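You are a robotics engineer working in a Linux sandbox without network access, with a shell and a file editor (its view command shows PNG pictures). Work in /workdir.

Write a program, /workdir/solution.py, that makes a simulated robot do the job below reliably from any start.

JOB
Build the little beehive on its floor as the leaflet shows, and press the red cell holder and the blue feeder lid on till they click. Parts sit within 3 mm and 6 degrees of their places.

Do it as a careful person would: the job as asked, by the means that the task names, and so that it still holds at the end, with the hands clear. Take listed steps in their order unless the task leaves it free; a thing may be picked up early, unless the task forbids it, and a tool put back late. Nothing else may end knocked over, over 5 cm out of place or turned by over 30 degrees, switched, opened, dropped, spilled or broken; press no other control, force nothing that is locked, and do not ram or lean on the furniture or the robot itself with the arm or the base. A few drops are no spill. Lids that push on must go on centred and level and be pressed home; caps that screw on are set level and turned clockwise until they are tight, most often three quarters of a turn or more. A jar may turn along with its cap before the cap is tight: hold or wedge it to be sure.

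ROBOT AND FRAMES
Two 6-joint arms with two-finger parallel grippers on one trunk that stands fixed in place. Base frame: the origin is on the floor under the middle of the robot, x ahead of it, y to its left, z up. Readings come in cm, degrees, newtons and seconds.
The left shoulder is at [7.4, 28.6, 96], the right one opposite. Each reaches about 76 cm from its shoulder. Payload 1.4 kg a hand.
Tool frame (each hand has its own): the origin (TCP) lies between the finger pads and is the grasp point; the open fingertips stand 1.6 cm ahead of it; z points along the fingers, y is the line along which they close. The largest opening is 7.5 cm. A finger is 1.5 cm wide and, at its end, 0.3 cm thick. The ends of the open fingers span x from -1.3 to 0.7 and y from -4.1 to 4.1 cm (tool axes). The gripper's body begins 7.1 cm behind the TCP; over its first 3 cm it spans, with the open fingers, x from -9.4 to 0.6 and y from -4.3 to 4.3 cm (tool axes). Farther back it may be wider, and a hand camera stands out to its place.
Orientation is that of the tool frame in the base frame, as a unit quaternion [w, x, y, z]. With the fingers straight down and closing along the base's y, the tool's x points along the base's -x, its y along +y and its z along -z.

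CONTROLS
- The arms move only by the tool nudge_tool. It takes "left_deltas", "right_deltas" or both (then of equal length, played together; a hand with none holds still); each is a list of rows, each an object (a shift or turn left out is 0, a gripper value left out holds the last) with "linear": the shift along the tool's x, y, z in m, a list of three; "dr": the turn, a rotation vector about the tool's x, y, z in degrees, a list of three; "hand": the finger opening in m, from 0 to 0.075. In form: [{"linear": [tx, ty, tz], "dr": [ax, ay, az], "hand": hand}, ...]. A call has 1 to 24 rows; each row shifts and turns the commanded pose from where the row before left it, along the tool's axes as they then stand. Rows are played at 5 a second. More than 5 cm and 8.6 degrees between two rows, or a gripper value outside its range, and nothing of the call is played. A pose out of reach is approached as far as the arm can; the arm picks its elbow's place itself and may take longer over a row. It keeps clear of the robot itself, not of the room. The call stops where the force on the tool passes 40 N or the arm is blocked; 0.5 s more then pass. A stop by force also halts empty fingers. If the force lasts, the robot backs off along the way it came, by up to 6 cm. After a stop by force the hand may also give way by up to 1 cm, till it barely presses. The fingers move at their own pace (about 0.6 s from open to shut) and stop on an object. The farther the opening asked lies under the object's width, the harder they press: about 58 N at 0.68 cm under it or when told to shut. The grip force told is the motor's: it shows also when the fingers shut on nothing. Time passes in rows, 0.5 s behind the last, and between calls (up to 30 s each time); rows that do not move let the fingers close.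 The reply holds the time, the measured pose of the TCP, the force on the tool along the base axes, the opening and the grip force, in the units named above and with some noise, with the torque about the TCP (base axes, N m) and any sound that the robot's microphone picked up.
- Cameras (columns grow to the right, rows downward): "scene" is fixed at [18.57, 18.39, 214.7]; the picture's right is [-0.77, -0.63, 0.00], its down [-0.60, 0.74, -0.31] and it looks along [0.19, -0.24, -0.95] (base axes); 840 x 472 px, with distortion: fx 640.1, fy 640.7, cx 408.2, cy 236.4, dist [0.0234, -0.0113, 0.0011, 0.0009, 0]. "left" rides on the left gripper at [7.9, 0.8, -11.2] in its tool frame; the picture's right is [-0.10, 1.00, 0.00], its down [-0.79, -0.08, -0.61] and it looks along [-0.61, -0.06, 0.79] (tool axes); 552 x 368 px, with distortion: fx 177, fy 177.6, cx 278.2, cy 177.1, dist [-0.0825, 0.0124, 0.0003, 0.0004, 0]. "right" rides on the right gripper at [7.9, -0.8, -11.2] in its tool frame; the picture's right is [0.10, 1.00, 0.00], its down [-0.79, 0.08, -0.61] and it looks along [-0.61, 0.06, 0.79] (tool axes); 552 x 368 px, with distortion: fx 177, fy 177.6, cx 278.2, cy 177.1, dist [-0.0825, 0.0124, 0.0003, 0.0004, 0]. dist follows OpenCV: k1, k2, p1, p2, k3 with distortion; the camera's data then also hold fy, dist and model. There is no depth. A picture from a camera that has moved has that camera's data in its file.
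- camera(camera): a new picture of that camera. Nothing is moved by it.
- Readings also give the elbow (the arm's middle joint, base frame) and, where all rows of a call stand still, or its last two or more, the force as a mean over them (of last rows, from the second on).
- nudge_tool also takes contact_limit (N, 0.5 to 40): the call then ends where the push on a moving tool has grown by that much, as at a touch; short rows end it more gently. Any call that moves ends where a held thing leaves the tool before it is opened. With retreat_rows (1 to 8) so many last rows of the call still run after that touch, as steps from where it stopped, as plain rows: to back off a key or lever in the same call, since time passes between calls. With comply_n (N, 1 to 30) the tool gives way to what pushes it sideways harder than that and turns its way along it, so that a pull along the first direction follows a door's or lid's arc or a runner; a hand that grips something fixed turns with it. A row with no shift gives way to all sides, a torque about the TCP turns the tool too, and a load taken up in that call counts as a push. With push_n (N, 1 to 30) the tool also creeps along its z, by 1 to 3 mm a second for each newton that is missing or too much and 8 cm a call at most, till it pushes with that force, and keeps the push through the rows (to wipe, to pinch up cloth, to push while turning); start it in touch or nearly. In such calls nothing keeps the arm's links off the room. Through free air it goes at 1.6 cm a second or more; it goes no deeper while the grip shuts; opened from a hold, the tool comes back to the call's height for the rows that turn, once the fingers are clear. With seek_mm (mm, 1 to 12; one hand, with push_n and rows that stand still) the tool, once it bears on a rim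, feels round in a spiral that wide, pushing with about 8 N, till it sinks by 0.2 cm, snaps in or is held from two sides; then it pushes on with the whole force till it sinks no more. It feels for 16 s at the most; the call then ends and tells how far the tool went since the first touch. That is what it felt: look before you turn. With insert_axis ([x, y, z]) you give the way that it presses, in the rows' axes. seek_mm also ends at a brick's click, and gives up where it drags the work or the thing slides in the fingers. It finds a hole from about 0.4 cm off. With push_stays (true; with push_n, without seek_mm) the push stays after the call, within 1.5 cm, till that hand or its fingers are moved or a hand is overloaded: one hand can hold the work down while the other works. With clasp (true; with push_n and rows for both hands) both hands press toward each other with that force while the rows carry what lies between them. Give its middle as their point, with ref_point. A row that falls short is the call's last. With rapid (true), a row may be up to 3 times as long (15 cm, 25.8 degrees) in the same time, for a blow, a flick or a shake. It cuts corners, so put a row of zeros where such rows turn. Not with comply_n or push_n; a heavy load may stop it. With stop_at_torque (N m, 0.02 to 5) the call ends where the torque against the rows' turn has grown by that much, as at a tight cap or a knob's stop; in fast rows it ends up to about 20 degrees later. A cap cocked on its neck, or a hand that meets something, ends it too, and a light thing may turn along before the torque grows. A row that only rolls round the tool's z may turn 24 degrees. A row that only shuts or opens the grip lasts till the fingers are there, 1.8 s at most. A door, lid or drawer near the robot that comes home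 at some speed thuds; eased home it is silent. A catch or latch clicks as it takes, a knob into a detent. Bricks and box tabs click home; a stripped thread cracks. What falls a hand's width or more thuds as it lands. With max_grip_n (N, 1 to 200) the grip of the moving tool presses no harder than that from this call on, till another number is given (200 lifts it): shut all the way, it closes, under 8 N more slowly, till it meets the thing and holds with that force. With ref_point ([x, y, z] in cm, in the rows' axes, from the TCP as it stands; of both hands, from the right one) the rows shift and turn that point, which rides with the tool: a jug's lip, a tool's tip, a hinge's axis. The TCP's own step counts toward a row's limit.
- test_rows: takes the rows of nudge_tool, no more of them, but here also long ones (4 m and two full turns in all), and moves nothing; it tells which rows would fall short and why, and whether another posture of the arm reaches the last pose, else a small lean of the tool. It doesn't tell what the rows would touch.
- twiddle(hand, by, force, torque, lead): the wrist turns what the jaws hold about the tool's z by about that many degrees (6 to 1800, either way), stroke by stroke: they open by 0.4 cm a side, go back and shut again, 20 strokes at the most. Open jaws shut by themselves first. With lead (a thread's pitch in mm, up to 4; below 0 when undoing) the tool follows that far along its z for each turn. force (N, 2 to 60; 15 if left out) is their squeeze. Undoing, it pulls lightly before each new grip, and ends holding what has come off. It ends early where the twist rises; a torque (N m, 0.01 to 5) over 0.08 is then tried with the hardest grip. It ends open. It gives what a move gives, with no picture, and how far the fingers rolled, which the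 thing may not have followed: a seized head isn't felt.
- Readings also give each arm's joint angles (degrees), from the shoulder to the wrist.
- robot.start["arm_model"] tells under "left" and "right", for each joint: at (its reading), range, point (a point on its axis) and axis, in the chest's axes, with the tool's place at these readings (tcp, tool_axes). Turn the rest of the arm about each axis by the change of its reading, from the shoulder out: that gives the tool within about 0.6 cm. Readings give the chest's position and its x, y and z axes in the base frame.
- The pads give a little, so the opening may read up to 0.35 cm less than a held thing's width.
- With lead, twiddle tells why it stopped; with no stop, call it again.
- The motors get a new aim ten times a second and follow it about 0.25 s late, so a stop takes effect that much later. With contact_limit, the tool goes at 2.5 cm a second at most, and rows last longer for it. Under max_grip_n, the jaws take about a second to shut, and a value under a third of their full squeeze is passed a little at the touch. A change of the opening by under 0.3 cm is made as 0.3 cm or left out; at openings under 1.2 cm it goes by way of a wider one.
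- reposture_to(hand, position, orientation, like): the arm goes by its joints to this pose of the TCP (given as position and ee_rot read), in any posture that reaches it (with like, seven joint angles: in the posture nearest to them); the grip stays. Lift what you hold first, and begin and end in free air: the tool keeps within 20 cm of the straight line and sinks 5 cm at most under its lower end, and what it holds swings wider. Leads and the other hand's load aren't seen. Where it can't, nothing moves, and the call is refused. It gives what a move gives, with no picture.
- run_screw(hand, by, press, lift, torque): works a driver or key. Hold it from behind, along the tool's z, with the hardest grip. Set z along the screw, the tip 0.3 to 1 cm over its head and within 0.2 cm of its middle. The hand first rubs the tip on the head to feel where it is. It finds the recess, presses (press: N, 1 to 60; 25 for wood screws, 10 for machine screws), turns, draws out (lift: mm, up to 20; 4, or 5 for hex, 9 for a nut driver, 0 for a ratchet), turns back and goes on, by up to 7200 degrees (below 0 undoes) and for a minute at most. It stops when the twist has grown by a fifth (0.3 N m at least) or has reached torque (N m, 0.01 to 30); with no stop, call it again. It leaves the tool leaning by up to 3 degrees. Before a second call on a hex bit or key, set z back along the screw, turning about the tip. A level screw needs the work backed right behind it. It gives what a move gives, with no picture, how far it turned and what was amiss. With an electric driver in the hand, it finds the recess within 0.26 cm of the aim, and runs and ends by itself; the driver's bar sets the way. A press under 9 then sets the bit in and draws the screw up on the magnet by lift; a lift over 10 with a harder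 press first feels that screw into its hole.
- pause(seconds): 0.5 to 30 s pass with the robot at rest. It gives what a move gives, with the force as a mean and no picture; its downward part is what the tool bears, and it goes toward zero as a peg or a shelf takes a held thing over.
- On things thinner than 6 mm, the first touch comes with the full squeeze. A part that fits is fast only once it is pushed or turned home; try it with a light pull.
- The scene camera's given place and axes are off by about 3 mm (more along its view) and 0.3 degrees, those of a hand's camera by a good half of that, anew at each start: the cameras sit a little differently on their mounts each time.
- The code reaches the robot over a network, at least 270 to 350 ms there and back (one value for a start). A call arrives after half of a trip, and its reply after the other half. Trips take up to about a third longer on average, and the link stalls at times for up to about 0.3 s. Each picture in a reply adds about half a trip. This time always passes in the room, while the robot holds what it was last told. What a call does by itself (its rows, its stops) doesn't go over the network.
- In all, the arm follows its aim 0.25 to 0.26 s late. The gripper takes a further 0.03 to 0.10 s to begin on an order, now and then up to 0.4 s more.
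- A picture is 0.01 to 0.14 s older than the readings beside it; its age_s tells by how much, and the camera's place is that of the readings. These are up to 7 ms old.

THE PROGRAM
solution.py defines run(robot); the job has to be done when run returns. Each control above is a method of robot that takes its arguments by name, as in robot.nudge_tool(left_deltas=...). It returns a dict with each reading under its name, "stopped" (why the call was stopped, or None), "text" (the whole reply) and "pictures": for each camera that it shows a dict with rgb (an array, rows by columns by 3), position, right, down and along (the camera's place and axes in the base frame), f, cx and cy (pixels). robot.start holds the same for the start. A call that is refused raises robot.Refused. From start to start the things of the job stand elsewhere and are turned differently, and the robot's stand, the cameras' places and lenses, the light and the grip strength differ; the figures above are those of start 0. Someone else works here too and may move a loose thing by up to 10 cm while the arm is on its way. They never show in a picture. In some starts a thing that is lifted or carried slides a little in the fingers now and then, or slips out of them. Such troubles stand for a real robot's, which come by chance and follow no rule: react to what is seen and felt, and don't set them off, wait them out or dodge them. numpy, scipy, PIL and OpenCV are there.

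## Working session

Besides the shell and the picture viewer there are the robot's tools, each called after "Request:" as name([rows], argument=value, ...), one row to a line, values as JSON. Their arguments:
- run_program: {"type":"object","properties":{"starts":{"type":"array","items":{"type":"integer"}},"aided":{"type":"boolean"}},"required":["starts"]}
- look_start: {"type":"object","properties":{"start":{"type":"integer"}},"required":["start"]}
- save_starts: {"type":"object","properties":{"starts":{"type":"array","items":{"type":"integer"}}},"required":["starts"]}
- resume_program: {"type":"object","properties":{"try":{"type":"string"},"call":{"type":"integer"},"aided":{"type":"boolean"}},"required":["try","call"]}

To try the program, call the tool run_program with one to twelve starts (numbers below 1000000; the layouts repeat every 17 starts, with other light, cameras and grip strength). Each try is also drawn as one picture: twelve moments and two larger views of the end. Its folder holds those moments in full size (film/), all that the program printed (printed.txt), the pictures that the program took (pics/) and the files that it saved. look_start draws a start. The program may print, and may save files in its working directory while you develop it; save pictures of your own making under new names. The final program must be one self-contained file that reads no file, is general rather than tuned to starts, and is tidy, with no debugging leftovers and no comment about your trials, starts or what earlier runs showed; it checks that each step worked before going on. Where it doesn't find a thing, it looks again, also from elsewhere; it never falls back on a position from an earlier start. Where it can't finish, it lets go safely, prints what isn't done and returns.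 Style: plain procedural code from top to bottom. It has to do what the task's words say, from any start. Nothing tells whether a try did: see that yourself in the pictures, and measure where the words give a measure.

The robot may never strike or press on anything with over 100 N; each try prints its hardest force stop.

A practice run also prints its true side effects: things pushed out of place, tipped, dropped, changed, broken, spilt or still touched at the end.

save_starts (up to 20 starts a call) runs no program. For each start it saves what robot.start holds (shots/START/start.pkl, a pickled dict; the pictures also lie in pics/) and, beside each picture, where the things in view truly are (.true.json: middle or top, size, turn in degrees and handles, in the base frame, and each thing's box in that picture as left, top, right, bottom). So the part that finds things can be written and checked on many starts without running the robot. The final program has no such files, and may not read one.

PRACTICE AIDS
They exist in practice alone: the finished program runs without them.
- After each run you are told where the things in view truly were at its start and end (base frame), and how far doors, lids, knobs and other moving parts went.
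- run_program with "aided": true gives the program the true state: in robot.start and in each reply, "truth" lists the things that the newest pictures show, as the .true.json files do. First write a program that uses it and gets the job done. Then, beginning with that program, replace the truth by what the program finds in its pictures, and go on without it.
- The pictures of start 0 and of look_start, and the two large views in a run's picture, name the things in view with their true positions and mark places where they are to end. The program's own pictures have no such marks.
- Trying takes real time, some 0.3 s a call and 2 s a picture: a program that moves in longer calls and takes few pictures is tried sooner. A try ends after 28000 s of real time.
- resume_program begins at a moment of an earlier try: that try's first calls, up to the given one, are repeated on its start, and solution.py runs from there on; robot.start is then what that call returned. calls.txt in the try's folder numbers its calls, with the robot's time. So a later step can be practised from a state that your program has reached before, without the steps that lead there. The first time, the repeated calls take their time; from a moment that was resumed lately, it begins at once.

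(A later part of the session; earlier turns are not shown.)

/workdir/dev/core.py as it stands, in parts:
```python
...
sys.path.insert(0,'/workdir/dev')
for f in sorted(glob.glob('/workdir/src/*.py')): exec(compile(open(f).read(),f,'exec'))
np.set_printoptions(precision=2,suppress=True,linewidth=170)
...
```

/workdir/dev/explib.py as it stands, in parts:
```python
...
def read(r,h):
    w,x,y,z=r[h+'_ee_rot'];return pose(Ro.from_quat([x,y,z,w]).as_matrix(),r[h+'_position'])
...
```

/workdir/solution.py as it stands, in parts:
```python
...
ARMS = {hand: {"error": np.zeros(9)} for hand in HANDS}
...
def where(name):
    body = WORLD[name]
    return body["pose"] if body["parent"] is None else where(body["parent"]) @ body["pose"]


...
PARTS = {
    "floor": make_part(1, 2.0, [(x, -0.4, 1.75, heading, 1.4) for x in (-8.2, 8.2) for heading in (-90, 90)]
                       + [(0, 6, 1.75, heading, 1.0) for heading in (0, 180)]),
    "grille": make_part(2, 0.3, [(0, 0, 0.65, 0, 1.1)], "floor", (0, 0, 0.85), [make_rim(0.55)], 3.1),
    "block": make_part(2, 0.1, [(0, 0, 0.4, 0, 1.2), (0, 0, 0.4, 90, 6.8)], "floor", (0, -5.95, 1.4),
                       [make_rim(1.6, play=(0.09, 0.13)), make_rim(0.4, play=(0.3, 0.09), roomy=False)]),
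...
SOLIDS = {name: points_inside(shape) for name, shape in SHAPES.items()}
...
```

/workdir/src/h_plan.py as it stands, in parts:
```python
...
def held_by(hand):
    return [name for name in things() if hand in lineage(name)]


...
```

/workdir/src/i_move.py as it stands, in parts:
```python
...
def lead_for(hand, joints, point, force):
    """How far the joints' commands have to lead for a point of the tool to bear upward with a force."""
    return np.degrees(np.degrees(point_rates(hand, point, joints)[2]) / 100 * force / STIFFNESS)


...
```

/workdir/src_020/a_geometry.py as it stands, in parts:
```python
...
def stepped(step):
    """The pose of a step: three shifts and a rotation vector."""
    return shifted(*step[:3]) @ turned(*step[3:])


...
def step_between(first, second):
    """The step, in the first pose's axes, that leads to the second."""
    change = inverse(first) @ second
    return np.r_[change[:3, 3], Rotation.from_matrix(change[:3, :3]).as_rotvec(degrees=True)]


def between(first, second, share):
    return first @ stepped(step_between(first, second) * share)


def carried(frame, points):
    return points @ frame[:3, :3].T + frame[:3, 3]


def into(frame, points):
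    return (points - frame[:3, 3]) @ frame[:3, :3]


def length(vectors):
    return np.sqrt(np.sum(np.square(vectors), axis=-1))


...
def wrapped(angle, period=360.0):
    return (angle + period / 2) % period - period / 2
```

```bash
cd /workdir && ls && cat mk.sh && cat dev/hook.py && cat dev/e10.py && wc src/*.py
```

```text
bak
bak_014
dev
mk.sh
pics
runs
shots
solution.py
src
src_016
src_017
src_019
src_020
start0
tab.py
tr.sh
v
#!/bin/bash
cd /workdir; if [ "$1" = final ]; then cat src/*.py > solution.py; else cat src/*.py dev/hook.py $1 > solution.py; fi; python -c "import ast;ast.parse(open('solution.py').read())"; wc -l solution.py


# ---- development hooks
import pickle, time, copy, traceback
np.set_printoptions(precision=2, suppress=True, linewidth=200)
LOG = []; DEV = {'truth': {}, 'call': 0, 'pics': [], 't': 0, 'cpu': time.process_time(), 'max': 4, 'n': 0}
_TN={'hive floor':'floor','floor grille':'grille','entrance block':'block','brood box':'box','dummy board':'dummy','crown board':'crown','feeder dish':'dish','feeder cup':'cup','hive roof':'roof','queen cell holder':'holder','feeder lid':'lid','frame stand':'stand'}
_txt = open('trace.txt', 'w')
def say(*a):
    print(f"[{DEV['call']} {DEV['t']:.0f}s]", *a, file=_txt, flush=True)
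_STD = ('t:', 'left_', 'right_', 'chest ', 'left joints', 'right joints')
class Spy:
    def __init__(s, r): s.r = r; s.start = r.start; s.Refused = r.Refused
    def __getattr__(s, k):
        def f(**kw):
            DEV['call'] += 1
            try: r = getattr(s.r, k)(**kw)
            except s.Refused as e: say('REFUSED', k, e); raise
            if r.get('truth'): DEV['truth'] = r['truth']
            if k == 'camera':
                c = kw['camera']; DEV['pics'].append((DEV['call'], c, {a: b for a, b in r['pictures'][c].items() if a != 'rgb'}))
            elif k == 'test_rows':
                if 'short' in r['text'] and any('short' in a for a in r): say('TEST', r['text'][:400])
            else:
                DEV['t'] = r.get('t', DEV['t']); DEV['reply'] = r
                LOG.append(('call', DEV['call'], k, {a: b for a, b in r.items() if a not in ('text', 'pictures', 'truth')}, {h: ARMS[h]['command'] for h in HANDS}))
                if r['stopped']: say('STOPPED', k, r['stopped'])
                for l in r['text'].split('\n'):
                    if l.strip() and not l.startswith(_STD) and 'stops so far' not in l: say('TEXT', l[:300])
            return r
        return f
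def _state(): return copy.deepcopy((WORLD, ARMS, TABLE_TINT, BUILT))
def _wrap(name, after):
    f = globals()[name]
    def g(*a, **k):
        r = f(*a, **k); after(r, *a, **k); return r
    globals()[name] = g
_fit_views = fit_views
def fit_views(views, spreads, bold=1):
    s0 = _state(); t = time.process_time(); fit = _fit_views(views, spreads, bold); t = time.process_time() - t
    LOG.append(('look', DEV['call'], DEV['pics'][-len(views):], s0, _state(), spreads, fit, DEV['truth'], bold))
    out = f'look{"" if bold == 1 else " BOLD" + str(bold)} {t:.1f}s all {overall(fit):.2f}'
    for h in HANDS:
        d = step_between(s0[0][h]['pose'], where(h))
        if np.abs(d).max() > 1e-6: out += f' {h[0]}:{length(d[:3]):.2f},{length(d[3:]):.1f}'
    for n in spreads:
        d = step_between(s0[0][n]['pose'], WORLD[n]['pose']); c = colour_seen(views, n)
        out += f' | {n} n{fit[n][0]} s{fit[n][1]:.2f} c{c[1]:.2f} e{evidence(views, fit, n):.2f} d{length(d[:3]):.2f},{length(d[3:]):.1f}'
        if n in PARTS and PARTS[n]['carrier'] in things() and n not in BUILT:
            e = step_between(nearest_turn(n, seat_of(n)) @ shifted(*PARTS[n]['rims'][-1]['key']), where(n) @ shifted(*PARTS[n]['rims'][-1]['key']))
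            if length(e[:2]) < 3: out += f' MISS {e}'
    say(out); return fit
_creep = creep
def creep(robot, hand, change, free=True, run_up=False):
    b = copy.deepcopy(ARMS[hand]); r = _creep(robot, hand, change, free, run_up); c = ARMS[hand]
    LOG.append(('creep', DEV['call'], hand, change, b, copy.deepcopy(c), free, run_up))
    J = jacobian(hand, b['joints'])[:3]
    say('   creep', hand[0], 'RU' * run_up, 'ask', J @ change, 'got', J @ (c['joints'] - b['joints']), 'dq', change, 'err', c['joints'] - b['joints'] - change); return r
_wrap('find', lambda r, v, n, *a: say('find', n, len(v), f'{r:.2f}', WORLD[n]['parent'], where(n)[:3, 3], f'{yaw_of(where(n)):.0f} tilt {tilt_of(where(n)):.0f}'))
_wrap('plan_grasp', lambda r, n, g, *a, **k: say('plan', n, r and (r['hand'], f"{r['cost']:.1f} pitch {180 - tilt_of(r['grasp']):.0f} open {r['opening']} {r['slant']}")))
_wrap('choose_site', lambda r: say('site', r[0][:3, 3], yaw_of(r[0]), r[1]))
_wrap('travel', lambda r, ro, h, g, *a, **k: say('travel', h, np.round(g), 'err', ARMS[h]['joints'] - g))
_wrap('set_grip', lambda r, ro, h, o, *a, **k: say('grip', h, o, ARMS[h]['opening'], DEV['reply'][h + '_grasp_force']))
_wrap('bear_down', lambda r, ro, h, f: say('bear', f, r[h + '_contact_force'], where(h)[:3, 3]))
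_wrap('poise', lambda r, ro, n, rim, o: say(f'poised {n} miss {miss_at_rim(n, rim, o):.3f} h {height_over(n, rim):.2f}'))
_wrap('survey', lambda r, *a, **k: LOG.append(('ground', DEV['call'], copy.deepcopy(GROUND), _state())))
_wrap('stay_put', lambda r, ro, h, re: say('RESYNC', h))
def _done(tag):
    def f(r, ro, n=None, *a, **k):
        say(f'=== {tag} {n} {r}')
        if tag == 'build_in': pickle.dump(LOG, open('log.pkl', 'wb'))
    return f
for _n in ('pick', 'pass_rim', 'press_home', 'set_down', 'build_in'): _wrap(_n, _done(_n))
class _Abort(BaseException): pass
_print = print
def print(*a, **k):
    if a and a[0] == 'Setback:' and not isinstance(a[1], Trouble): say('EXCEPTION', ''.join(traceback.format_exception(a[1]))); DEV['n'] += 1
    _print(*a, **k)
def _trouble(self, *a):
    Exception.__init__(self, *a); say('TROUBLE', *a); DEV['n'] += 1
Trouble.__init__ = _trouble
_back_off = back_off
def back_off(robot):
    if DEV['n'] > DEV['max']: raise _Abort()
    pickle.dump(LOG, open('log.pkl', 'wb'))
    _back_off(robot)
_run = run
def run(robot):
    try: _run(Spy(robot))
    except _Abort: print('aborted')
    except Exception: say(traceback.format_exc()); print(traceback.format_exc()[-600:])
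    pickle.dump(LOG, open('log.pkl', 'wb')); print('built', len(BUILT), 'cpu', round(time.process_time() - DEV['cpu']))
DEV['max'] = 12; DEV['fails'] = []
_bi = build_in
def build_in(robot, name):
    if DEV['fails'].count(name) >= 3 and not holder_of(name):
        say('SKIP', name); print('SKIP', name)
        if name in ('box', 'crown', 'dish'): raise _Abort()
        BUILT.append(name); return
    try: _bi(robot, name)
    except Trouble as e:
        DEV['fails'].append(name); raise
_sv10 = survey
def survey(robot):
    _sv10(robot)
    if BUILT or DEV['n']:
        name = ORDER[len(BUILT)]
        if name not in things():
            say('SKIP lost', name); print('SKIP lost', name)
            if name in ('box', 'crown', 'dish', 'roof'): raise _Abort()
            SURE.pop(name); ORDER.remove(name); raise Trouble('skipped')
    79    278   2234 src/a_geometry.py
   115    817   5995 src/b_shapes.py
    74    510   3833 src/c_arm.py
   110    520   4368 src/d_world.py
   148   1138   8553 src/e_fit.py
   137   1223   8913 src/f_parts.py
   300   2001  16378 src/g_find.py
   450   3057  23316 src/h_plan.py
   248   1482  11618 src/i_move.py
   240   1522  11810 src/j_look.py
   335   1642  14300 src/k_job.py
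  2236  14190 111318 total
```

```bash
cd /workdir && ls -l --time-style=full-iso src/ solution.py | cut -c24- && ls -ld --time-style=full-iso runs/020* | cut -c24- && ls runs/020_start32 | head -20 && sed -n 20,26p runs/020_start32/calls.txt | cut -c1-400 && python dev/lint.py && sed -n '1131p;1208p;1476p' solution.py && grep -n "between(" src/*.py | grep -v step_between && grep -n "tally" src/*.py
```

```text
t 111318 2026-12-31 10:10:54.652245414 +0000 solution.py



t  2234 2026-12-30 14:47:57.407234425 +0000 a_geometry.py
t  5995 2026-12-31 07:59:05.703118797 +0000 b_shapes.py
t  3833 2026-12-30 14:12:33.445075090 +0000 c_arm.py
t  4368 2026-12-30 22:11:58.831524683 +0000 d_world.py
t  8553 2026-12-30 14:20:01.263631164 +0000 e_fit.py
t  8913 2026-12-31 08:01:45.273698010 +0000 f_parts.py
t 16378 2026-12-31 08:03:49.216391921 +0000 g_find.py
t 23316 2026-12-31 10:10:08.417448284 +0000 h_plan.py
t 11618 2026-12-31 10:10:08.418195125 +0000 i_move.py
t 11810 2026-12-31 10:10:08.420582106 +0000 j_look.py
t 14300 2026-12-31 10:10:08.419076205 +0000 k_job.py
t 4096 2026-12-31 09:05:41.372080358 +0000 runs/020_start18
t 4096 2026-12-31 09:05:22.440079560 +0000 runs/020_start19
t 4096 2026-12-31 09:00:34.656067421 +0000 runs/020_start21
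t 4096 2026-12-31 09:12:43.116098147 +0000 runs/020_start23
t 4096 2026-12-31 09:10:19.940092108 +0000 runs/020_start25
t 4096 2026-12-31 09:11:13.708094376 +0000 runs/020_start28
t 4096 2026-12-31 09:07:41.800085438 +0000 runs/020_start32
calls.txt
film
film.png
log.pkl
pics
printed.txt
solution.py
trace.txt
20 61.0 s camera
21 64.1 s nudge_tool
22 65.9 s nudge_tool
23 68.8 s nudge_tool
24 69.1 s camera
25 71.3 s test_rows
26 76.9 s nudge_tool
unused top ['between']
unused local refine {'tally'}
long [(1131, 121), (1208, 122), (1476, 121)]
    """The hand, grasp and opening to take a part to the goal; at a slant only if no hand can take it squarely at all."""
        costs[(length((frames - frames[index])[:, :2, 3]) < shift) & (abs(wrapped(turns - turns[index])) < turn)] = np.inf
        lead_for(hand, joints, into(where(hand), carried(where(name), SOLIDS[name].mean(axis=0))), PARTS[name]["weight"])
src/a_geometry.py:50:def between(first, second, share):
src/c_arm.py:67:def row_between(first, second):
src/i_move.py:84:    return [row_between(*pair) for pair in zip(tools, tools[1:])]
src/e_fit.py:129:    tally = {name: np.zeros(2) for name in names}
```

```bash
cd /workdir && cat src/k_job.py
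```

```text
# ---------------------------------------------------------------------------------------------------- picking, placing

HOVER = 4.5         # above a grasp
POISE = 0.45        # above a rim
MOST_SETBACKS = 8   # with one part


def reach_for(robot, name, goal):
    """Brings a hand to above a part, for a grasp that also suits the goal. Returns the plan."""
    for _ in range(3):
        plan = plan_grasp(name, goal)
        if not plan:
            break
        go_to(robot, plan["hand"], shifted(z=HOVER) @ where(name) @ plan["grasp"], plan["opening"])
        look(robot, [plan["hand"]], rest_spreads(name, 1))
        if lifting_strain(plan["hand"], name, where(name) @ plan["grasp"]) < BARRED:
            return plan
        lift(robot, plan["hand"], 3.5, gently=False)
    raise Trouble(f"no hand can take the {name}")


def pick(robot, name, goal):
    """Takes a part up."""
    plan = reach_for(robot, name, goal)
    hand, grasp, sunk = plan["hand"], plan["grasp"], WORLD[name]["parent"] is not None
    glide(robot, hand, shifted(z=2.2) @ where(name) @ grasp, twist=0.7)
    look(robot, [hand], rest_spreads(name, 0.3))
    glide(robot, hand, where(name) @ grasp, twist=0.7)
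    off = step_between(where(name) @ grasp, where(hand)) * (1, 0, 1, 0, 1, 0)
    set_grip(robot, hand, 0)
    if not -0.6 < ARMS[hand]["opening"] - plan["width"] < 0.4 + plan["slant"] / 25:
        set_grip(robot, hand, plan["opening"])
        raise Trouble(f"the fingers missed the {name}")
    put(name, where(hand) @ inverse(plan["square"] @ stepped(off)), hand)
    ARMS[hand]["width"] = ARMS[hand]["opening"]
    lift(robot, hand, max(3.5, sunk * (PARTS[name]["lift"] + 1.5)), gently=sunk)
    look(robot, [hand], {name: slip_spread(name, 1) + plan["slant"] / 4 * np.repeat((0.02, 1), 3)})


def nearest_turn(name, goal):
    """The goal, turned so that the part, which looks the same then, has the least turning left to do."""
    turn = yaw_of(inverse(goal) @ where(name))
    return goal @ turned(z=turn - wrapped(turn, 1e-3 if PARTS[name]["round"] else 360 / len(PARTS[name]["turns"])))


def miss_of(name, frame, goal, key=TCP):
    """How far a part at this pose is off the goal, in the seat's axes, at each of its ends at the key's height."""
    reach = SHAPES[name]["high"] * (1, 1, 0) * (0.7 if PARTS[name]["round"] else 1)
    ends, goal = key + corners((-1, 1), (-1, 1), (0,)) * reach, nearest_turn(name, goal)
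    off = (carried(frame, ends) - carried(goal, ends)) @ goal[:3, :3]
    return np.c_[np.tile(off.mean(axis=0)[:2], (4, 1)), off[:, 2]] if PARTS[name]["round"] else off


def carry_over(robot, name, goal):
    """Carries a held part to above the goal. Returns how far above."""
    hand, height, tool = holder_of(name), max(PARTS[name]["lift"], 1.5) + 2, best_placing(name, goal)[1]
    if hand_room(tool, ARMS[hand]["width"], others_than(name)) < -0.6:
        raise Trouble(f"there is no room for the hand with the {name}")
    go_to(robot, hand, shifted(z=height) @ tool)
    return height


def let_go(robot, name, carrier):
    """Opens the hand as far as there is room, and lifts it off the part."""
    hand = holder_of(name)
    put(name, where(name), carrier)
    width, others = ARMS[hand]["width"], others_than(name)
    gap = max((2.2, 1.4, 1.0, 0.6), key=lambda gap: min(hand_room(where(hand), width + gap, others), 0.35) + gap / 50)
    set_grip(robot, hand, width + gap)
    if abs(where(hand)[2, 1]) > 0.7:        # one finger is under the part
        steer(robot, hand, where(hand) @ shifted(x=-2.5))
    lift(robot, hand, HOVER)


def set_down(robot, name, spot):
    """Takes a part to a pose on the table."""
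    if spot is None:
        raise Trouble(f"there is no room for the {name}")
    if not holder_of(name):
        pick(robot, name, spot)
    hand = holder_of(name)
    carry_over(robot, name, spot)
    look(robot, [hand], {name: slip_spread(name, 1)})
    goal = tool_for(name, nearest_turn(name, spot))
    glide(robot, hand, shifted(z=0.5) @ goal, twist=1.0, within=0.5)
    sink(robot, hand, shifted(z=-0.3) @ goal, twist=1.0)
    let_go(robot, name, None)
    put(name, settled(name, nearest_turn(name, spot)))
    look(robot, [hand], rest_spreads(name, 0.6))


# ----------------------------------------------------------------------------------------------------------- building

def watch(robot, name, scale=0.4):
    """Looks with both hands' cameras at a held part and at what it is to go on."""
    look(robot, HANDS, {name: slip_spread(name, scale), **carrier_spreads(PARTS[name]["carrier"], scale)})


def key_point(name, rim):
    return carried(WORLD[name]["pose"], rim["key"])


def twist_of(name, rim):
    return 3.0 if PARTS[name]["round"] else 28 * rim["play"].min() / SHAPES[name]["high"][:2].max()


def over_seat(name, height, offset=(0, 0)):
    """The tool's pose with the held part so far off its seat."""
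    return tool_for(name, shifted(*offset, height) @ nearest_turn(name, seat_of(name)))


def shoulder_turn(name, rim, drop):
    """The change of the shoulder alone that lowers a held part by drop. No other move is as steady."""
    return -drop / point_rates(holder_of(name), key_point(name, rim))[2, 1] * SHOULDER


def height_over(name, rim):
    return where(name)[2, 3] - seat_of(name)[2, 3] - rim["height"]


def miss_at_rim(name, rim, offset):
    """How far aside a held part would pass the rim if the shoulder lowered it, as a share of its play."""
    hand = holder_of(name)
    tool = true_tool(hand, ARMS[hand]["joints"] + shoulder_turn(name, rim, height_over(name, rim)))
    off = miss_of(name, tool @ WORLD[name]["pose"], shifted(*offset) @ seat_of(name), rim["key"])
    return length(off[:, :2] / rim["play"]).max()


def is_poised(name, rim, offset, share):
    return miss_at_rim(name, rim, offset) < share and 0 < height_over(name, rim) < POISE + 0.45


def poise(robot, name, rim, offset):
    """Brings a held part to just above a rim, where the shoulder alone will take it in."""
    hand, lead = holder_of(name), learnt_lead(holder_of(name))
    for _ in range(4):
        rates = point_rates(hand, key_point(name, rim))
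        rates[:2] = seat_of(name)[:2, :2].T @ (rates[:2] - np.outer(rates[:2, 1] / rates[2, 1], rates[2]))
        rates /= np.array([*rim["play"] / 3, 0.16, 1.0, 1.0, twist_of(name, rim)])[:, None]
        wanted = joints_to_read(hand, over_seat(name, rim["height"], offset)) + shoulder_turn(name, rim, -POISE)
        change = best_change(hand, rates, wanted - ARMS[hand]["joints"], rim["roomy"])
        if change.any():
            creep(robot, hand, change, rim["roomy"], rim["roomy"])
        if has_clicked() or is_poised(name, rim, offset, 0.75):
            return
    ARMS[hand].update(lead)


def is_past(name, rim):
    """Whether a part has gone in. One that has to be pressed in need only be centred."""
    off = miss_of(name, where(name), seat_of(name), rim["key"])
    return off[:, 2].max() < rim["height"] - 0.12 or PARTS[name]["clicks"] and length(off[:, :2]).max() < 0.15


def pass_rim(robot, name, rim):
    """Lines a held part up over a rim and lowers it past; where it catches, it tries again a little aside."""
    hand = holder_of(name)
    for attempt in range(5):
        offset = 0.06 * max(attempt - 1, 0) ** 0.7 * np.array([np.cos(2.4 * attempt), np.sin(2.4 * attempt)])
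        if attempt or height_over(name, rim) > POISE + 0.6:
            above = over_seat(name, rim["height"] + POISE + 0.25)
            glide(robot, hand, above, key_point(name, rim), twist_of(name, rim), 0.35)
            watch(robot, name)
        for _ in range(3):
            if not (has_clicked() or is_poised(name, rim, offset, 0.9)):
                poise(robot, name, rim, offset)
                watch(robot, name)
        for _ in range(2):
            if not has_clicked():
                creep(robot, hand, shoulder_turn(name, rim, max(height_over(name, rim), 0) + 0.5), free=False)
                watch(robot, name)
            if has_clicked() or is_past(name, rim):
                return
    raise Trouble(f"the {name} won't go in")


def press_home(robot, hand):
    """Presses down, harder and harder, till something clicks. The jolt of that may stop the arm."""
    load, lowest = held_by(hand), where(hand)[2, 3] - 1.8
    try:
        for force in range(8, 36, 3):
            if not HEARD and where(hand)[2, 3] > lowest:
                bear_down(robot, hand, force)
    except Trouble:
        if held_by(hand) != load:
            raise


def take_for_seat(robot, name):
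    """Takes a part up for its seat. Where no grasp suits both places well, it is first set down elsewhere."""
    for _ in range(3):
        cost = seating_cost(name)
        spot = None if cost < REGRASP else choose_spot(name, where("floor"))
        if spot is None or cost < min(fetching_cost(name, spot, where("floor")) + 6, BARRED / 2):
            break
        set_down(robot, name, spot)
    if not holder_of(name):
        pick(robot, name, seat_of(name))


def put_in(robot, name):
    """Takes a part to its seat in the hive, lowers it in, presses it if it is to click, and lets go."""
    part, last_rim = PARTS[name], PARTS[name]["rims"][-1]
    take_for_seat(robot, name)
    hand = holder_of(name)
    height = carry_over(robot, name, seat_of(name))
    travel(robot, other_hand(hand), plan_watch(hand, name, height), 7.5)
    watch(robot, name, 1)
    if part["lift"] > part["rims"][0]["height"] + 3:
        glide(robot, hand, over_seat(name, part["lift"] - 0.5), key_point(name, last_rim), twist_of(name, last_rim))
        watch(robot, name)
    HEARD.clear()
    try:
        for rim in part["rims"]:
            pass_rim(robot, name, rim)
        sink(robot, hand, over_seat(name, 0), key_point(name, last_rim), twist_of(name, last_rim))
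        if part["clicks"]:
            press_home(robot, hand)
    except Trouble:
        if not (has_clicked() and holder_of(name)):
            raise
    if part["clicks"]:
        bear_down(robot, hand, 0)
    let_go(robot, name, part["carrier"])


def sits_right(name):
    """Whether a part is down on its seat. A frame is hard to see in the box, but is either down or well off."""
    rim, leeway = PARTS[name]["rims"][-1], 2 if name in IN_STAND else 1
    off = miss_of(name, where(name), seat_of(name), rim["key"]) / leeway
    return length(off[:, :2]).max() < 0.35 and off[:, 2].max() < max(0.3, rim["height"] / 3)


def build_in(robot, name):
    """Brings a part to its seat and makes sure that it sits there. It is then reckoned in the hive's own turn."""
    clicks = PARTS[name]["clicks"]
    if not has_clicked():
        put_in(robot, name)
        look(robot, HANDS, rest_spreads(name, 1))
    if not (has_clicked() if clicks else sits_right(name)):
        raise Trouble(f"the {name} doesn't sit right")
    seat, play = seat_of(name), np.array([0.2, 0.2, 0, 0, 0, 2]) * (not clicks)
    off = step_between(seat, where(name) @ inverse(nearest_turn(name, seat)) @ seat)
    put(name, seat @ stepped(np.clip(off, -play, play)), PARTS[name]["carrier"])
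    BUILT.extend(part for part in ORDER if part in family(name))
    HEARD.clear()


def prepare_site(robot):
    """Puts the floor where both arms can work on it, after setting aside the small parts that lie there."""
    site, in_way = choose_site()
    for name in in_way:
        set_down(robot, name, choose_spot(name, site))
    if not np.allclose(site, where("floor"), atol=0.3):
        set_down(robot, "floor", site)


def back_off(robot):
    """Raises the hands clear of everything, with what they hold."""
    for hand in HANDS:
        bear_down(robot, hand, 0)
        for step in range(4):
            if not is_clear(hand):
                lift(robot, hand, 3.5, gently=step == 0)


def free_hands(robot, but=None):
    """Sets down on the table what the hands hold, but for one part."""
    for name in set(filter(holder_of, things())) - {but}:
        set_down(robot, name, choose_spot(name, where("floor")))


def tidy_up(robot):
    """Stands on the table again the parts that have tipped over or come to lie on something, from the top down."""
    for name in sorted(free_parts(), key=lambda name: -where(name)[2, 3]):
        for moves in itertools.count():
            if name in UNSURE or not is_standing(name):
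                free_hands(robot)
                inspect(robot, name)
            if name not in free_parts() or is_standing(name):
                break
            if moves == 3:
                raise Trouble(f"the {name} won't stand")
            UNSURE.add(name)
            set_down(robot, name, choose_spot(name, where("floor")))
        UNSURE.discard(name)


def withdraw(robot):
    """Leaves the work with the hands empty and parked."""
    for attempt in range(4):
        try:
            if attempt or len(BUILT) < len(ORDER):
                back_off(robot)
            if attempt < 3:
                free_hands(robot)
            for hand in HANDS:
                park(robot, hand)
            return
        except (Trouble, robot.Refused) as trouble:
            print("Setback:", trouble)


def run(robot):
    wake_arms(robot)
    prepared, troubled, setbacks = False, False, 0
    while len(BUILT) < len(ORDER) and setbacks < MOST_SETBACKS:
        try:
            if troubled:
                back_off(robot)
            if troubled or not TABLE_TINT or ORDER[len(BUILT)] not in things():
                survey(robot)
            name = ORDER[len(BUILT)]
            for lost in {"floor", name} - set(things()):
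                raise Trouble(f"the {lost} can't be found")
            tidy_up(robot)
            free_hands(robot, but=name)
            if not prepared:
                prepare_site(robot)
            prepared, troubled = True, False
            build_in(robot, name)
            setbacks = 0
            for hand in HANDS:
                SHUNNED[hand].clear()
        except Exception as trouble:
            print("Setback:", trouble)
            troubled, setbacks = True, setbacks + 1
            UNSURE.update({ORDER[len(BUILT)]} & set(SMALL))
            for hand in HANDS:
                SHUNNED[hand].append((ARMS[hand]["joints"], 4))
    withdraw(robot)
    if len(BUILT) < len(ORDER):
        print("Not done:", ", ".join(ORDER[len(BUILT):]))
```

```bash
cd /workdir && sed -n 46,58p src/a_geometry.py && sed -n 118,148p src/e_fit.py && grep -n -B6 -A3 "at a slant only if no hand" src/h_plan.py && grep -n -B8 -A3 "costs\[(length((frames" src/h_plan.py && grep -n -B5 -A3 'lead_for(hand, joints, into(where' src/i_move.py
```

```text
    change = inverse(first) @ second
    return np.r_[change[:3, 3], Rotation.from_matrix(change[:3, :3]).as_rotvec(degrees=True)]


def between(first, second, share):
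    return first @ stepped(step_between(first, second) * share)


def carried(frame, points):
    return points @ frame[:3, :3].T + frame[:3, 3]


def into(frame, points):
            normal = (weight @ squares).reshape(-1, 6, 6) + np.eye(6) * gate ** 2
            steps = np.linalg.solve(normal, ((weight * target) @ rates)[..., None])[..., 0]
    best = np.argmax(weight.sum(axis=1) - (0.3 + len(used) / 300) * np.sum(steps ** 2, axis=1))
    WORLD[body]["pose"] = WORLD[body]["pose"] @ stepped(steps[best] * spread)


def refine(views, names, spreads, expected):
    """Fits all bodies in spreads together, each held toward its expected pose. Returns for each name how many edge
    points should show and what share of them does."""
    bodies = list(spreads)
    scale = np.concatenate([spreads[body] for body in bodies])
    tally = {name: np.zeros(2) for name in names}
    for gates in ((2.0, 1.5, 1.2), (1.2, 1.0, 1.0, 1.0)):
        edges = [(view, visible_edges(view, names)) for view in views]
        found = [measure_edges(view, seen, 4) for view, seen in edges if seen]
        if not found:
            return {name: (0, 0.0) for name in names}
        rates = np.vstack([np.hstack([edge_rates(part, body) for body in bodies]) for part in found]) * scale
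        offset, quality = (np.vstack([part[key] for part in found]) for key in ("offset", "quality"))
        strayed = np.concatenate([step_between(expected[body], WORLD[body]["pose"]) for body in bodies]) / scale
        step = np.zeros(len(scale))
        for gate in gates:
            target, weight = nearest_edges(offset, quality, rates @ step, gate)
            weighted = rates.T * weight / EDGE_NOISE ** 2
            step = np.linalg.solve(weighted @ rates + np.eye(len(scale)), weighted @ target - strayed)
        for body, change in zip(bodies, (step * scale).reshape(-1, 6)):
            WORLD[body]["pose"] = WORLD[body]["pose"] @ stepped(change)
    owner = np.concatenate([part["owner"] for part in found])
    matched = ((np.abs(offset - (rates @ step)[:, None]) < 0.8) & (quality > 0)).any(axis=1)
    return {name: (np.sum(owner == name), matched[owner == name].sum() / max(1, np.sum(owner == name)))
            for name in names}
162-    costs = lifting_strain(hand, name, tools, True)
163-    costs += [crowding(hand, tool, ARMS[hand]["width"] + 0.7, others_than(name)) for tool in tools]
164-    return costs.min(), tools[costs.argmin()]
165-
166-
167-def plan_grasp(name, goal):
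168:    """The hand, grasp and opening to take a part to the goal; at a slant only if no hand can take it squarely at all."""
169-    if name not in loose_things() or best_grasp(name, where(name)):
170-        return best_grasp(name, goal)
171-    skews = range(-45, 46, 15) if is_standing(name) and not is_round(name) else [0]
237-    return spread_over(sites, np.vstack([footprint("floor", 0.3), footprint("roof", 0.3)]))
238-
239-
240-def unlike(frames, costs, shift, turn):
241-    """The indices of these poses by rising cost, leaving out what is barred and what is much like an earlier one."""
242-    costs, turns = costs.copy(), np.array([yaw_of(frame) for frame in frames])
243-    while costs.size and costs.min() < BARRED:
244-        index = costs.argmin()
245:        costs[(length((frames - frames[index])[:, :2, 3]) < shift) & (abs(wrapped(turns - turns[index])) < turn)] = np.inf
246-        yield index
247-
248-
58-
59-
60-def sag_at(hand, joints):
61-    """The lead that holds the arm in a posture, with what it carries."""
62-    return ARMS[hand]["sag"] + sum(
63:        lead_for(hand, joints, into(where(hand), carried(where(name), SOLIDS[name].mean(axis=0))), PARTS[name]["weight"])
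64-        for name in held_by(hand))
65-
66-
```

```bash
cd /workdir && cp -r src src_021a && cd dev && python - <<'E'
import re
def sub(f,a,b):
    p='/workdir/src/'+f; s=open(p).read(); assert s.count(a)==1,(f,a,s.count(a)); open(p,'w').write(s.replace(a,b))
sub('a_geometry.py','''def between(first, second, share):
    return first @ stepped(step_between(first, second) * share)


''','')
sub('e_fit.py','''    tally = {name: np.zeros(2) for name in names}
''','')
sub('h_plan.py','"""The hand, grasp and opening to take a part to the goal; at a slant only if no hand can take it squarely at all."""','"""The hand, grasp and opening to take a part to the goal; at a slant only if no hand can take it squarely."""')
sub('h_plan.py','''        costs[(length((frames - frames[index])[:, :2, 3]) < shift) & (abs(wrapped(turns - turns[index])) < turn)] = np.inf
''','''        near = length((frames - frames[index])[:, :2, 3]) < shift
        costs[near & (abs(wrapped(turns - turns[index])) < turn)] = np.inf
''')
sub('i_move.py','''    return ARMS[hand]["sag"] + sum(
        lead_for(hand, joints, into(where(hand), carried(where(name), SOLIDS[name].mean(axis=0))), PARTS[name]["weight"])
        for name in held_by(hand))
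''','''    middles = {name: into(where(hand), carried(where(name), SOLIDS[name].mean(axis=0))) for name in held_by(hand)}
    return ARMS[hand]["sag"] + sum(lead_for(hand, joints, middles[name], PARTS[name]["weight"]) for name in middles)
''')
E
cd /workdir && ./mk.sh final && python dev/lint.py && cp -r src src_021 && head -30 solution.py && grep -n "#" solution.py | grep -v "# ---" | cut -c1-170 | head -80
```

```text
2231 solution.py
unused top []
long []
"""Builds the little beehive as its leaflet shows.

Every part has a shape model whose edges are fitted to the cameras' pictures. The fits tell where the parts are, where
the hands truly are and how a part sits in the fingers; the hands are steered by them. Lengths are in cm, angles in
degrees, poses are 4 x 4 matrices, and a part's origin is the middle of its underside.
"""
import itertools

import cv2
import numpy as np
from scipy.ndimage import binary_fill_holes
from scipy.spatial import ConvexHull
from scipy.spatial.transform import Rotation

# ---------------------------------------------------------------------------------------------------------- geometry

UP = np.array([0.0, 0.0, 1.0])


def pose(place=(0, 0, 0), axes=np.eye(3)):
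    out = np.eye(4)
    out[:3, :3], out[:3, 3] = axes, place
    return out


def turned(x=0.0, y=0.0, z=0.0):
    """The pose that turns by the rotation vector (x, y, z)."""
    return pose(axes=cv2.Rodrigues(np.radians([float(x), float(y), float(z)]))[0])


79:# A box is (x from, x to, y from, y to, z from, z to); a tube is (x, y, inner radius, outer radius, z from, z to).
194:# Joint angles are counted here as: swing, shoulder, elbow, wrist pitch, wrist yaw, roll; the same way on both arms.
268:# WORLD holds what the program believes: each body's pose, relative to its parent where it has one. A held part is a
269:# child of its hand, a part that is built in is a child of the part that carries it, and a thing that has yet to be
270:# found is a child of "nowhere".
327:# The hand in the tool's axes; a finger as it stands on the side of +y with the grip shut.
379:PROFILE_STEP = 0.5      # pixels between the samples across an edge
380:EDGE_NOISE = 1.0        # pixels
525:# The hive's x runs along its long side, and its entrance faces -y.
622:RESTS = {name: [shifted(z=TABLE)] for name in SHAPES}       # how a thing can lie on the table; upright first
662:# A tint is (log red/green, log blue/green, log brightness), less that of the table. A colour runs from shade to light.
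674:CELLS = corners(np.arange(10, 100), np.arange(-70, 70), (TABLE,))   # the table's plane, centimetre by centimetre
675:GROUND = {"bare": np.zeros(len(CELLS), bool), "ours": np.zeros(len(CELLS), bool)}     # ours: bare, or once under a part
962:# Choices are weighed by costs; BARRED or more means that it can't be done.
965:REGRASP = 14.0          # above this cost a part is set down and taken anew, where that is cheaper
967:WAY_ROOM = 3.5          # that a brisk move keeps from everything
968:MOST_INWARD = 72.0      # the swing at which an arm meets the trunk
969:SHUNNED = {hand: [] for hand in HANDS}      # postures in which a step has failed, each with its cost
970:OPENINGS = {}                               # what best_opening has worked out
1323:    swing = max(map(size_of, held_by(hand)), default=0) / 12        # how far a load may be off its way
1356:            gaps[1] += max(WAY_ROOM - gaps[1, [0, -1]].min(), 0)      # as near to the trunk as the ends are will do
1413:# A joint's command has to lead its reading by a steady sag and, while it turns, by the slack of its friction. Both are
1414:# learnt on the way. A joint that breaks loose goes some least way, so a smaller change needs a run-up.
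1422:STIFFNESS = np.array([80.0, 80.0, 80.0, 10.0, 10.0, 10.0])      # N m per radian
1667:PLAIN, DOUBTFUL = 0.62, 0.42        # of the evidence that a thing is where it is believed to be
1668:FARTHEST = 75.0                     # ahead of the robot, at which a part can still be fetched
1669:UNSURE = set()                      # parts that may have tipped over or come to lie on something
1901:HOVER = 4.5         # above a grasp
1902:POISE = 0.45        # above a rim
1903:MOST_SETBACKS = 8   # with one part
1968:    if abs(where(hand)[2, 1]) > 0.7:        # one finger is under the part
```

Request:
run_program(starts=[37,26,27,29], aided=false)

```text
start 37: the program ran to its end; ended at 1597 s after 742 calls; force stops 0; side effects: hive dummy is still touched; picture: runs/021_start37/film.png
truly, at the start (base frame, cm): hive floor middle [49.0, -6.6, 75.9], turned -100.0 degrees; floor grille middle [27.0, 2.4, 74.8], turned 169.0 degrees; entrance block middle [37.0, 2.1, 74.8], turned -94.0 degrees; brood box middle [50.5, -31.7, 78.9], turned 74.0 degrees; comb frame middle [31.7, -20.5, 79.0], turned -85.0 degrees; comb frame middle [32.0, -23.9, 79.0], turned -85.0 degrees; comb frame middle [32.6, -30.7, 79.0], turned -85.0 degrees; comb frame middle [32.9, -34.0, 79.0], turned -85.0 degrees; dummy board middle [32.3, -27.3, 79.0], turned -85.0 degrees; crown board middle [31.6, 17.7, 75.2], turned -92.0 degrees; feeder dish middle [24.4, -8.9, 75.5], turned -137.0 degrees; feeder cup middle [51.7, 10.5, 74.9], turned -137.0 degrees; hive roof middle [50.4, 25.4, 77.9], turned -1.0 degrees; queen cell holder middle [32.1, -9.6, 75.0], turned 164.0 degrees; feeder lid middle [32.4, 35.4, 74.9], turned 58.0 degrees; frame stand middle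 [32.3, -27.3, 78.1], turned -85.0 degrees
truly, at the end (base frame, cm): hive floor middle [33.0, -5.1, 75.9], turned -91.0 degrees; entrance block middle [28.6, -5.1, 76.2], turned -91.0 degrees; brood box middle [34.4, -5.0, 81.9], turned 89.0 degrees; comb frame middle [34.5, 0.9, 82.1], turned -91.0 degrees; comb frame middle [34.5, -2.1, 82.1], turned -91.0 degrees; comb frame middle [34.4, -5.0, 82.1], turned -91.0 degrees; comb frame middle [34.4, -8.0, 82.1], turned -91.0 degrees; dummy board middle [22.1, -34.5, 102.4], turned -103.0 degrees; crown board middle [31.6, 17.7, 75.2], turned -92.0 degrees; feeder dish middle [44.9, 12.8, 75.5], turned 67.0 degrees; feeder cup middle [51.7, 10.5, 74.9], turned -137.0 degrees; hive roof middle [50.4, 25.4, 77.9], turned -1.0 degrees; queen cell holder middle [56.5, 12.8, 75.0], turned -63.0 degrees; feeder lid middle [32.4, 35.4, 74.9], turned 58.0 degrees; frame stand middle [32.3, -27.3, 78.1], turned -85.0 degrees; float middle [29.0, 47.0, 75.1], turned -90.0 degrees
Setback: the right hand is blocked
Setback: the dummy won't go in
Setback: the right hand is blocked
Setback: the right hand is blocked
Setback: the right hand is blocked
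Setback: the right hand is blocked
Setback: the right hand is blocked
Setback: the right hand is blocked
Setback: the right hand is blocked
Setback: the right hand is blocked
Setback: the right hand is blocked
Not done: dummy, crown, holder, dish, cup, lid, roof

start 26: the program ran to its end; ended at 1208 s after 504 calls; force stops 0; side effects: none; picture: runs/021_start26/film.png
truly, at the start (base frame, cm): hive floor middle [48.3, -5.9, 75.9], turned -80.0 degrees; floor grille middle [33.7, -0.9, 74.8], turned -87.0 degrees; entrance block middle [64.3, -10.5, 74.8], turned -94.0 degrees; brood box middle [56.3, -27.5, 78.9], turned 2.0 degrees; comb frame middle [38.4, -23.1, 79.0], turned -88.0 degrees; comb frame middle [38.5, -26.5, 79.0], turned -88.0 degrees; comb frame middle [38.7, -33.3, 79.0], turned -88.0 degrees; comb frame middle [38.8, -36.7, 79.0], turned -88.0 degrees; dummy board middle [38.6, -29.9, 79.0], turned -88.0 degrees; crown board middle [36.0, 15.3, 75.2], turned 6.0 degrees; feeder dish middle [29.9, -14.6, 75.5], turned -111.0 degrees; feeder cup middle [49.0, -38.3, 74.9], turned 155.0 degrees; hive roof middle [54.9, 20.6, 77.9], turned -89.0 degrees; queen cell holder middle [28.3, -31.2, 75.0], turned -65.0 degrees; feeder lid middle [37.6, 36.8, 74.9], turned 120.0 degrees; frame stand middle [38.6, -29.9, 78.1], turned -88.0 degrees
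truly, at the end (base frame, cm): hive floor middle [38.5, -6.1, 75.9], turned 1.0 degrees; floor grille middle [38.5, -4.6, 75.6], turned 2.0 degrees; entrance block middle [64.3, -10.5, 74.8], turned -94.0 degrees; brood box middle [56.3, -27.5, 78.9], turned 2.0 degrees; comb frame middle [38.4, -23.1, 79.0], turned -88.0 degrees; comb frame middle [38.5, -26.5, 79.0], turned -88.0 degrees; comb frame middle [38.7, -33.3, 79.0], turned -88.0 degrees; comb frame middle [38.8, -36.7, 79.0], turned -88.0 degrees; dummy board middle [38.6, -29.9, 79.0], turned -88.0 degrees; crown board middle [36.0, 15.3, 75.2], turned 6.0 degrees; feeder dish middle [29.8, 45.5, 75.7], turned 171.0 degrees; feeder cup middle [49.0, -38.3, 74.9], turned 155.0 degrees; hive roof middle [54.9, 20.6, 77.9], turned -89.0 degrees; queen cell holder middle [28.3, -31.2, 75.0], turned -65.0 degrees; feeder lid middle [37.6, 36.8, 74.9], turned 120.0 degrees; frame stand middle [38.6, -29.9, 78.1], turned -88.0 degrees
Setback: the floor can't be found
Setback: the left hand is blocked
Setback: the block can't be found
Setback: the block can't be found
Setback: the block can't be found
Setback: the block can't be found
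Setback: the block can't be found
Setback: the block can't be found
Setback: the block can't be found
Setback: the block can't be found
Not done: block, box, frame 1, frame 2, frame 3, frame 4, dummy, crown, holder, dish, cup, lid, roof

start 27: the program ran to its end; ended at 1619 s after 785 calls; force stops 0; side effects: none; picture: runs/021_start27/film.png
truly, at the start (base frame, cm): hive floor middle [53.0, -4.0, 75.9], turned -16.0 degrees; floor grille middle [32.6, -3.8, 74.8], turned 97.0 degrees; entrance block middle [39.4, -2.8, 74.8], turned -93.0 degrees; brood box middle [56.5, -30.1, 78.9], turned -92.0 degrees; comb frame middle [33.9, -23.5, 79.0], turned -86.0 degrees; comb frame middle [34.1, -26.8, 79.0], turned -86.0 degrees; comb frame middle [34.5, -33.6, 79.0], turned -86.0 degrees; comb frame middle [34.7, -37.0, 79.0], turned -86.0 degrees; dummy board middle [34.3, -30.2, 79.0], turned -86.0 degrees; crown board middle [36.5, 17.1, 75.2], turned -94.0 degrees; feeder dish middle [29.0, -15.8, 75.5], turned -88.0 degrees; feeder cup middle [43.4, -18.2, 74.9], turned 152.0 degrees; hive roof middle [56.1, 22.4, 77.9], turned -87.0 degrees; queen cell holder middle [44.8, -30.4, 75.0], turned 93.0 degrees; feeder lid middle [32.5, 33.7, 74.9], turned 56.0 degrees; frame stand middle [34.3, -30.2, 78.1], turned -86.0 degrees
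truly, at the end (base frame, cm): hive floor middle [34.7, -3.9, 75.9], turned -91.0 degrees; entrance block middle [30.2, -3.9, 76.2], turned -90.0 degrees; brood box middle [36.2, -4.0, 81.9], turned 89.0 degrees; hive roof middle [36.3, -4.0, 89.3], turned -91.0 degrees; frame stand middle [34.3, -30.2, 78.1], turned -86.0 degrees; float middle [34.0, 47.0, 75.1], turned -90.0 degrees; bowl hood middle [34.0, 56.5, 77.4], turned -90.0 degrees; cream spout middle [51.7, 49.6, 76.2], turned -88.0 degrees

start 29: the program ran to its end; ended at 1607 s after 810 calls; force stops 0; side effects: none; picture: runs/021_start29/film.png
truly, at the start (base frame, cm): hive floor middle [57.5, -7.5, 75.9], turned -90.0 degrees; floor grille middle [35.3, 0.2, 74.8], turned -88.0 degrees; entrance block middle [44.4, 2.6, 74.8], turned -21.0 degrees; brood box middle [61.2, -31.4, 78.9], turned -89.0 degrees; comb frame middle [42.0, -22.4, 79.0], turned -80.0 degrees; comb frame middle [42.6, -25.7, 79.0], turned -80.0 degrees; comb frame middle [43.9, -32.4, 79.0], turned -80.0 degrees; comb frame middle [44.5, -35.8, 79.0], turned -80.0 degrees; dummy board middle [43.3, -29.1, 79.0], turned -80.0 degrees; crown board middle [40.7, 16.1, 75.2], turned -89.0 degrees; feeder dish middle [37.2, -10.4, 75.5], turned -65.0 degrees; feeder cup middle [44.0, -2.4, 74.9], turned -74.0 degrees; hive roof middle [60.8, 13.5, 77.9], turned -12.0 degrees; queen cell holder middle [44.8, -9.6, 75.0], turned -110.0 degrees; feeder lid middle [43.4, 38.1, 74.9], turned 74.0 degrees; float middle [39.0, 47.0, 75.1], turned -90.0 degrees
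truly, at the end (base frame, cm): hive floor middle [39.0, -6.0, 75.9], turned -91.0 degrees; entrance block middle [34.5, -5.9, 76.2], turned -90.0 degrees; brood box middle [40.6, -6.0, 81.9], turned 90.0 degrees; hive roof middle [40.5, -6.1, 89.3], turned -91.0 degrees; frame stand middle [43.3, -29.1, 78.1], turned -80.0 degrees; float middle [39.0, 47.0, 75.1], turned -90.0 degrees; bowl hood middle [39.0, 56.5, 77.4], turned -90.0 degrees
```

```bash
cd /workdir && ls runs/021_start37 runs/021_start37/film && ls runs/021_start37/pics | wc -l && cat runs/021_start37/printed.txt | head -5; tail -5 runs/021_start37/calls.txt
```

```text
runs/021_start37:
calls.txt
film
film.png
pics
printed.txt
solution.py

runs/021_start37/film:
00_0s.png
01_63s.png
02_101s.png
03_172s.png
04_273s.png
05_432s.png
06_595s.png
07_818s.png
08_1011s.png
09_1201s.png
10_1349s.png
11_1597s.png
488
Setback: the right hand is blocked
Setback: the dummy won't go in
Setback: the right hand is blocked
Setback: the right hand is blocked
Setback: the right hand is blocked
738 1588.5 s nudge_tool
739 1588.9 s test_rows
740 1591.2 s nudge_tool
741 1591.8 s test_rows
742 1597.1 s nudge_tool
```

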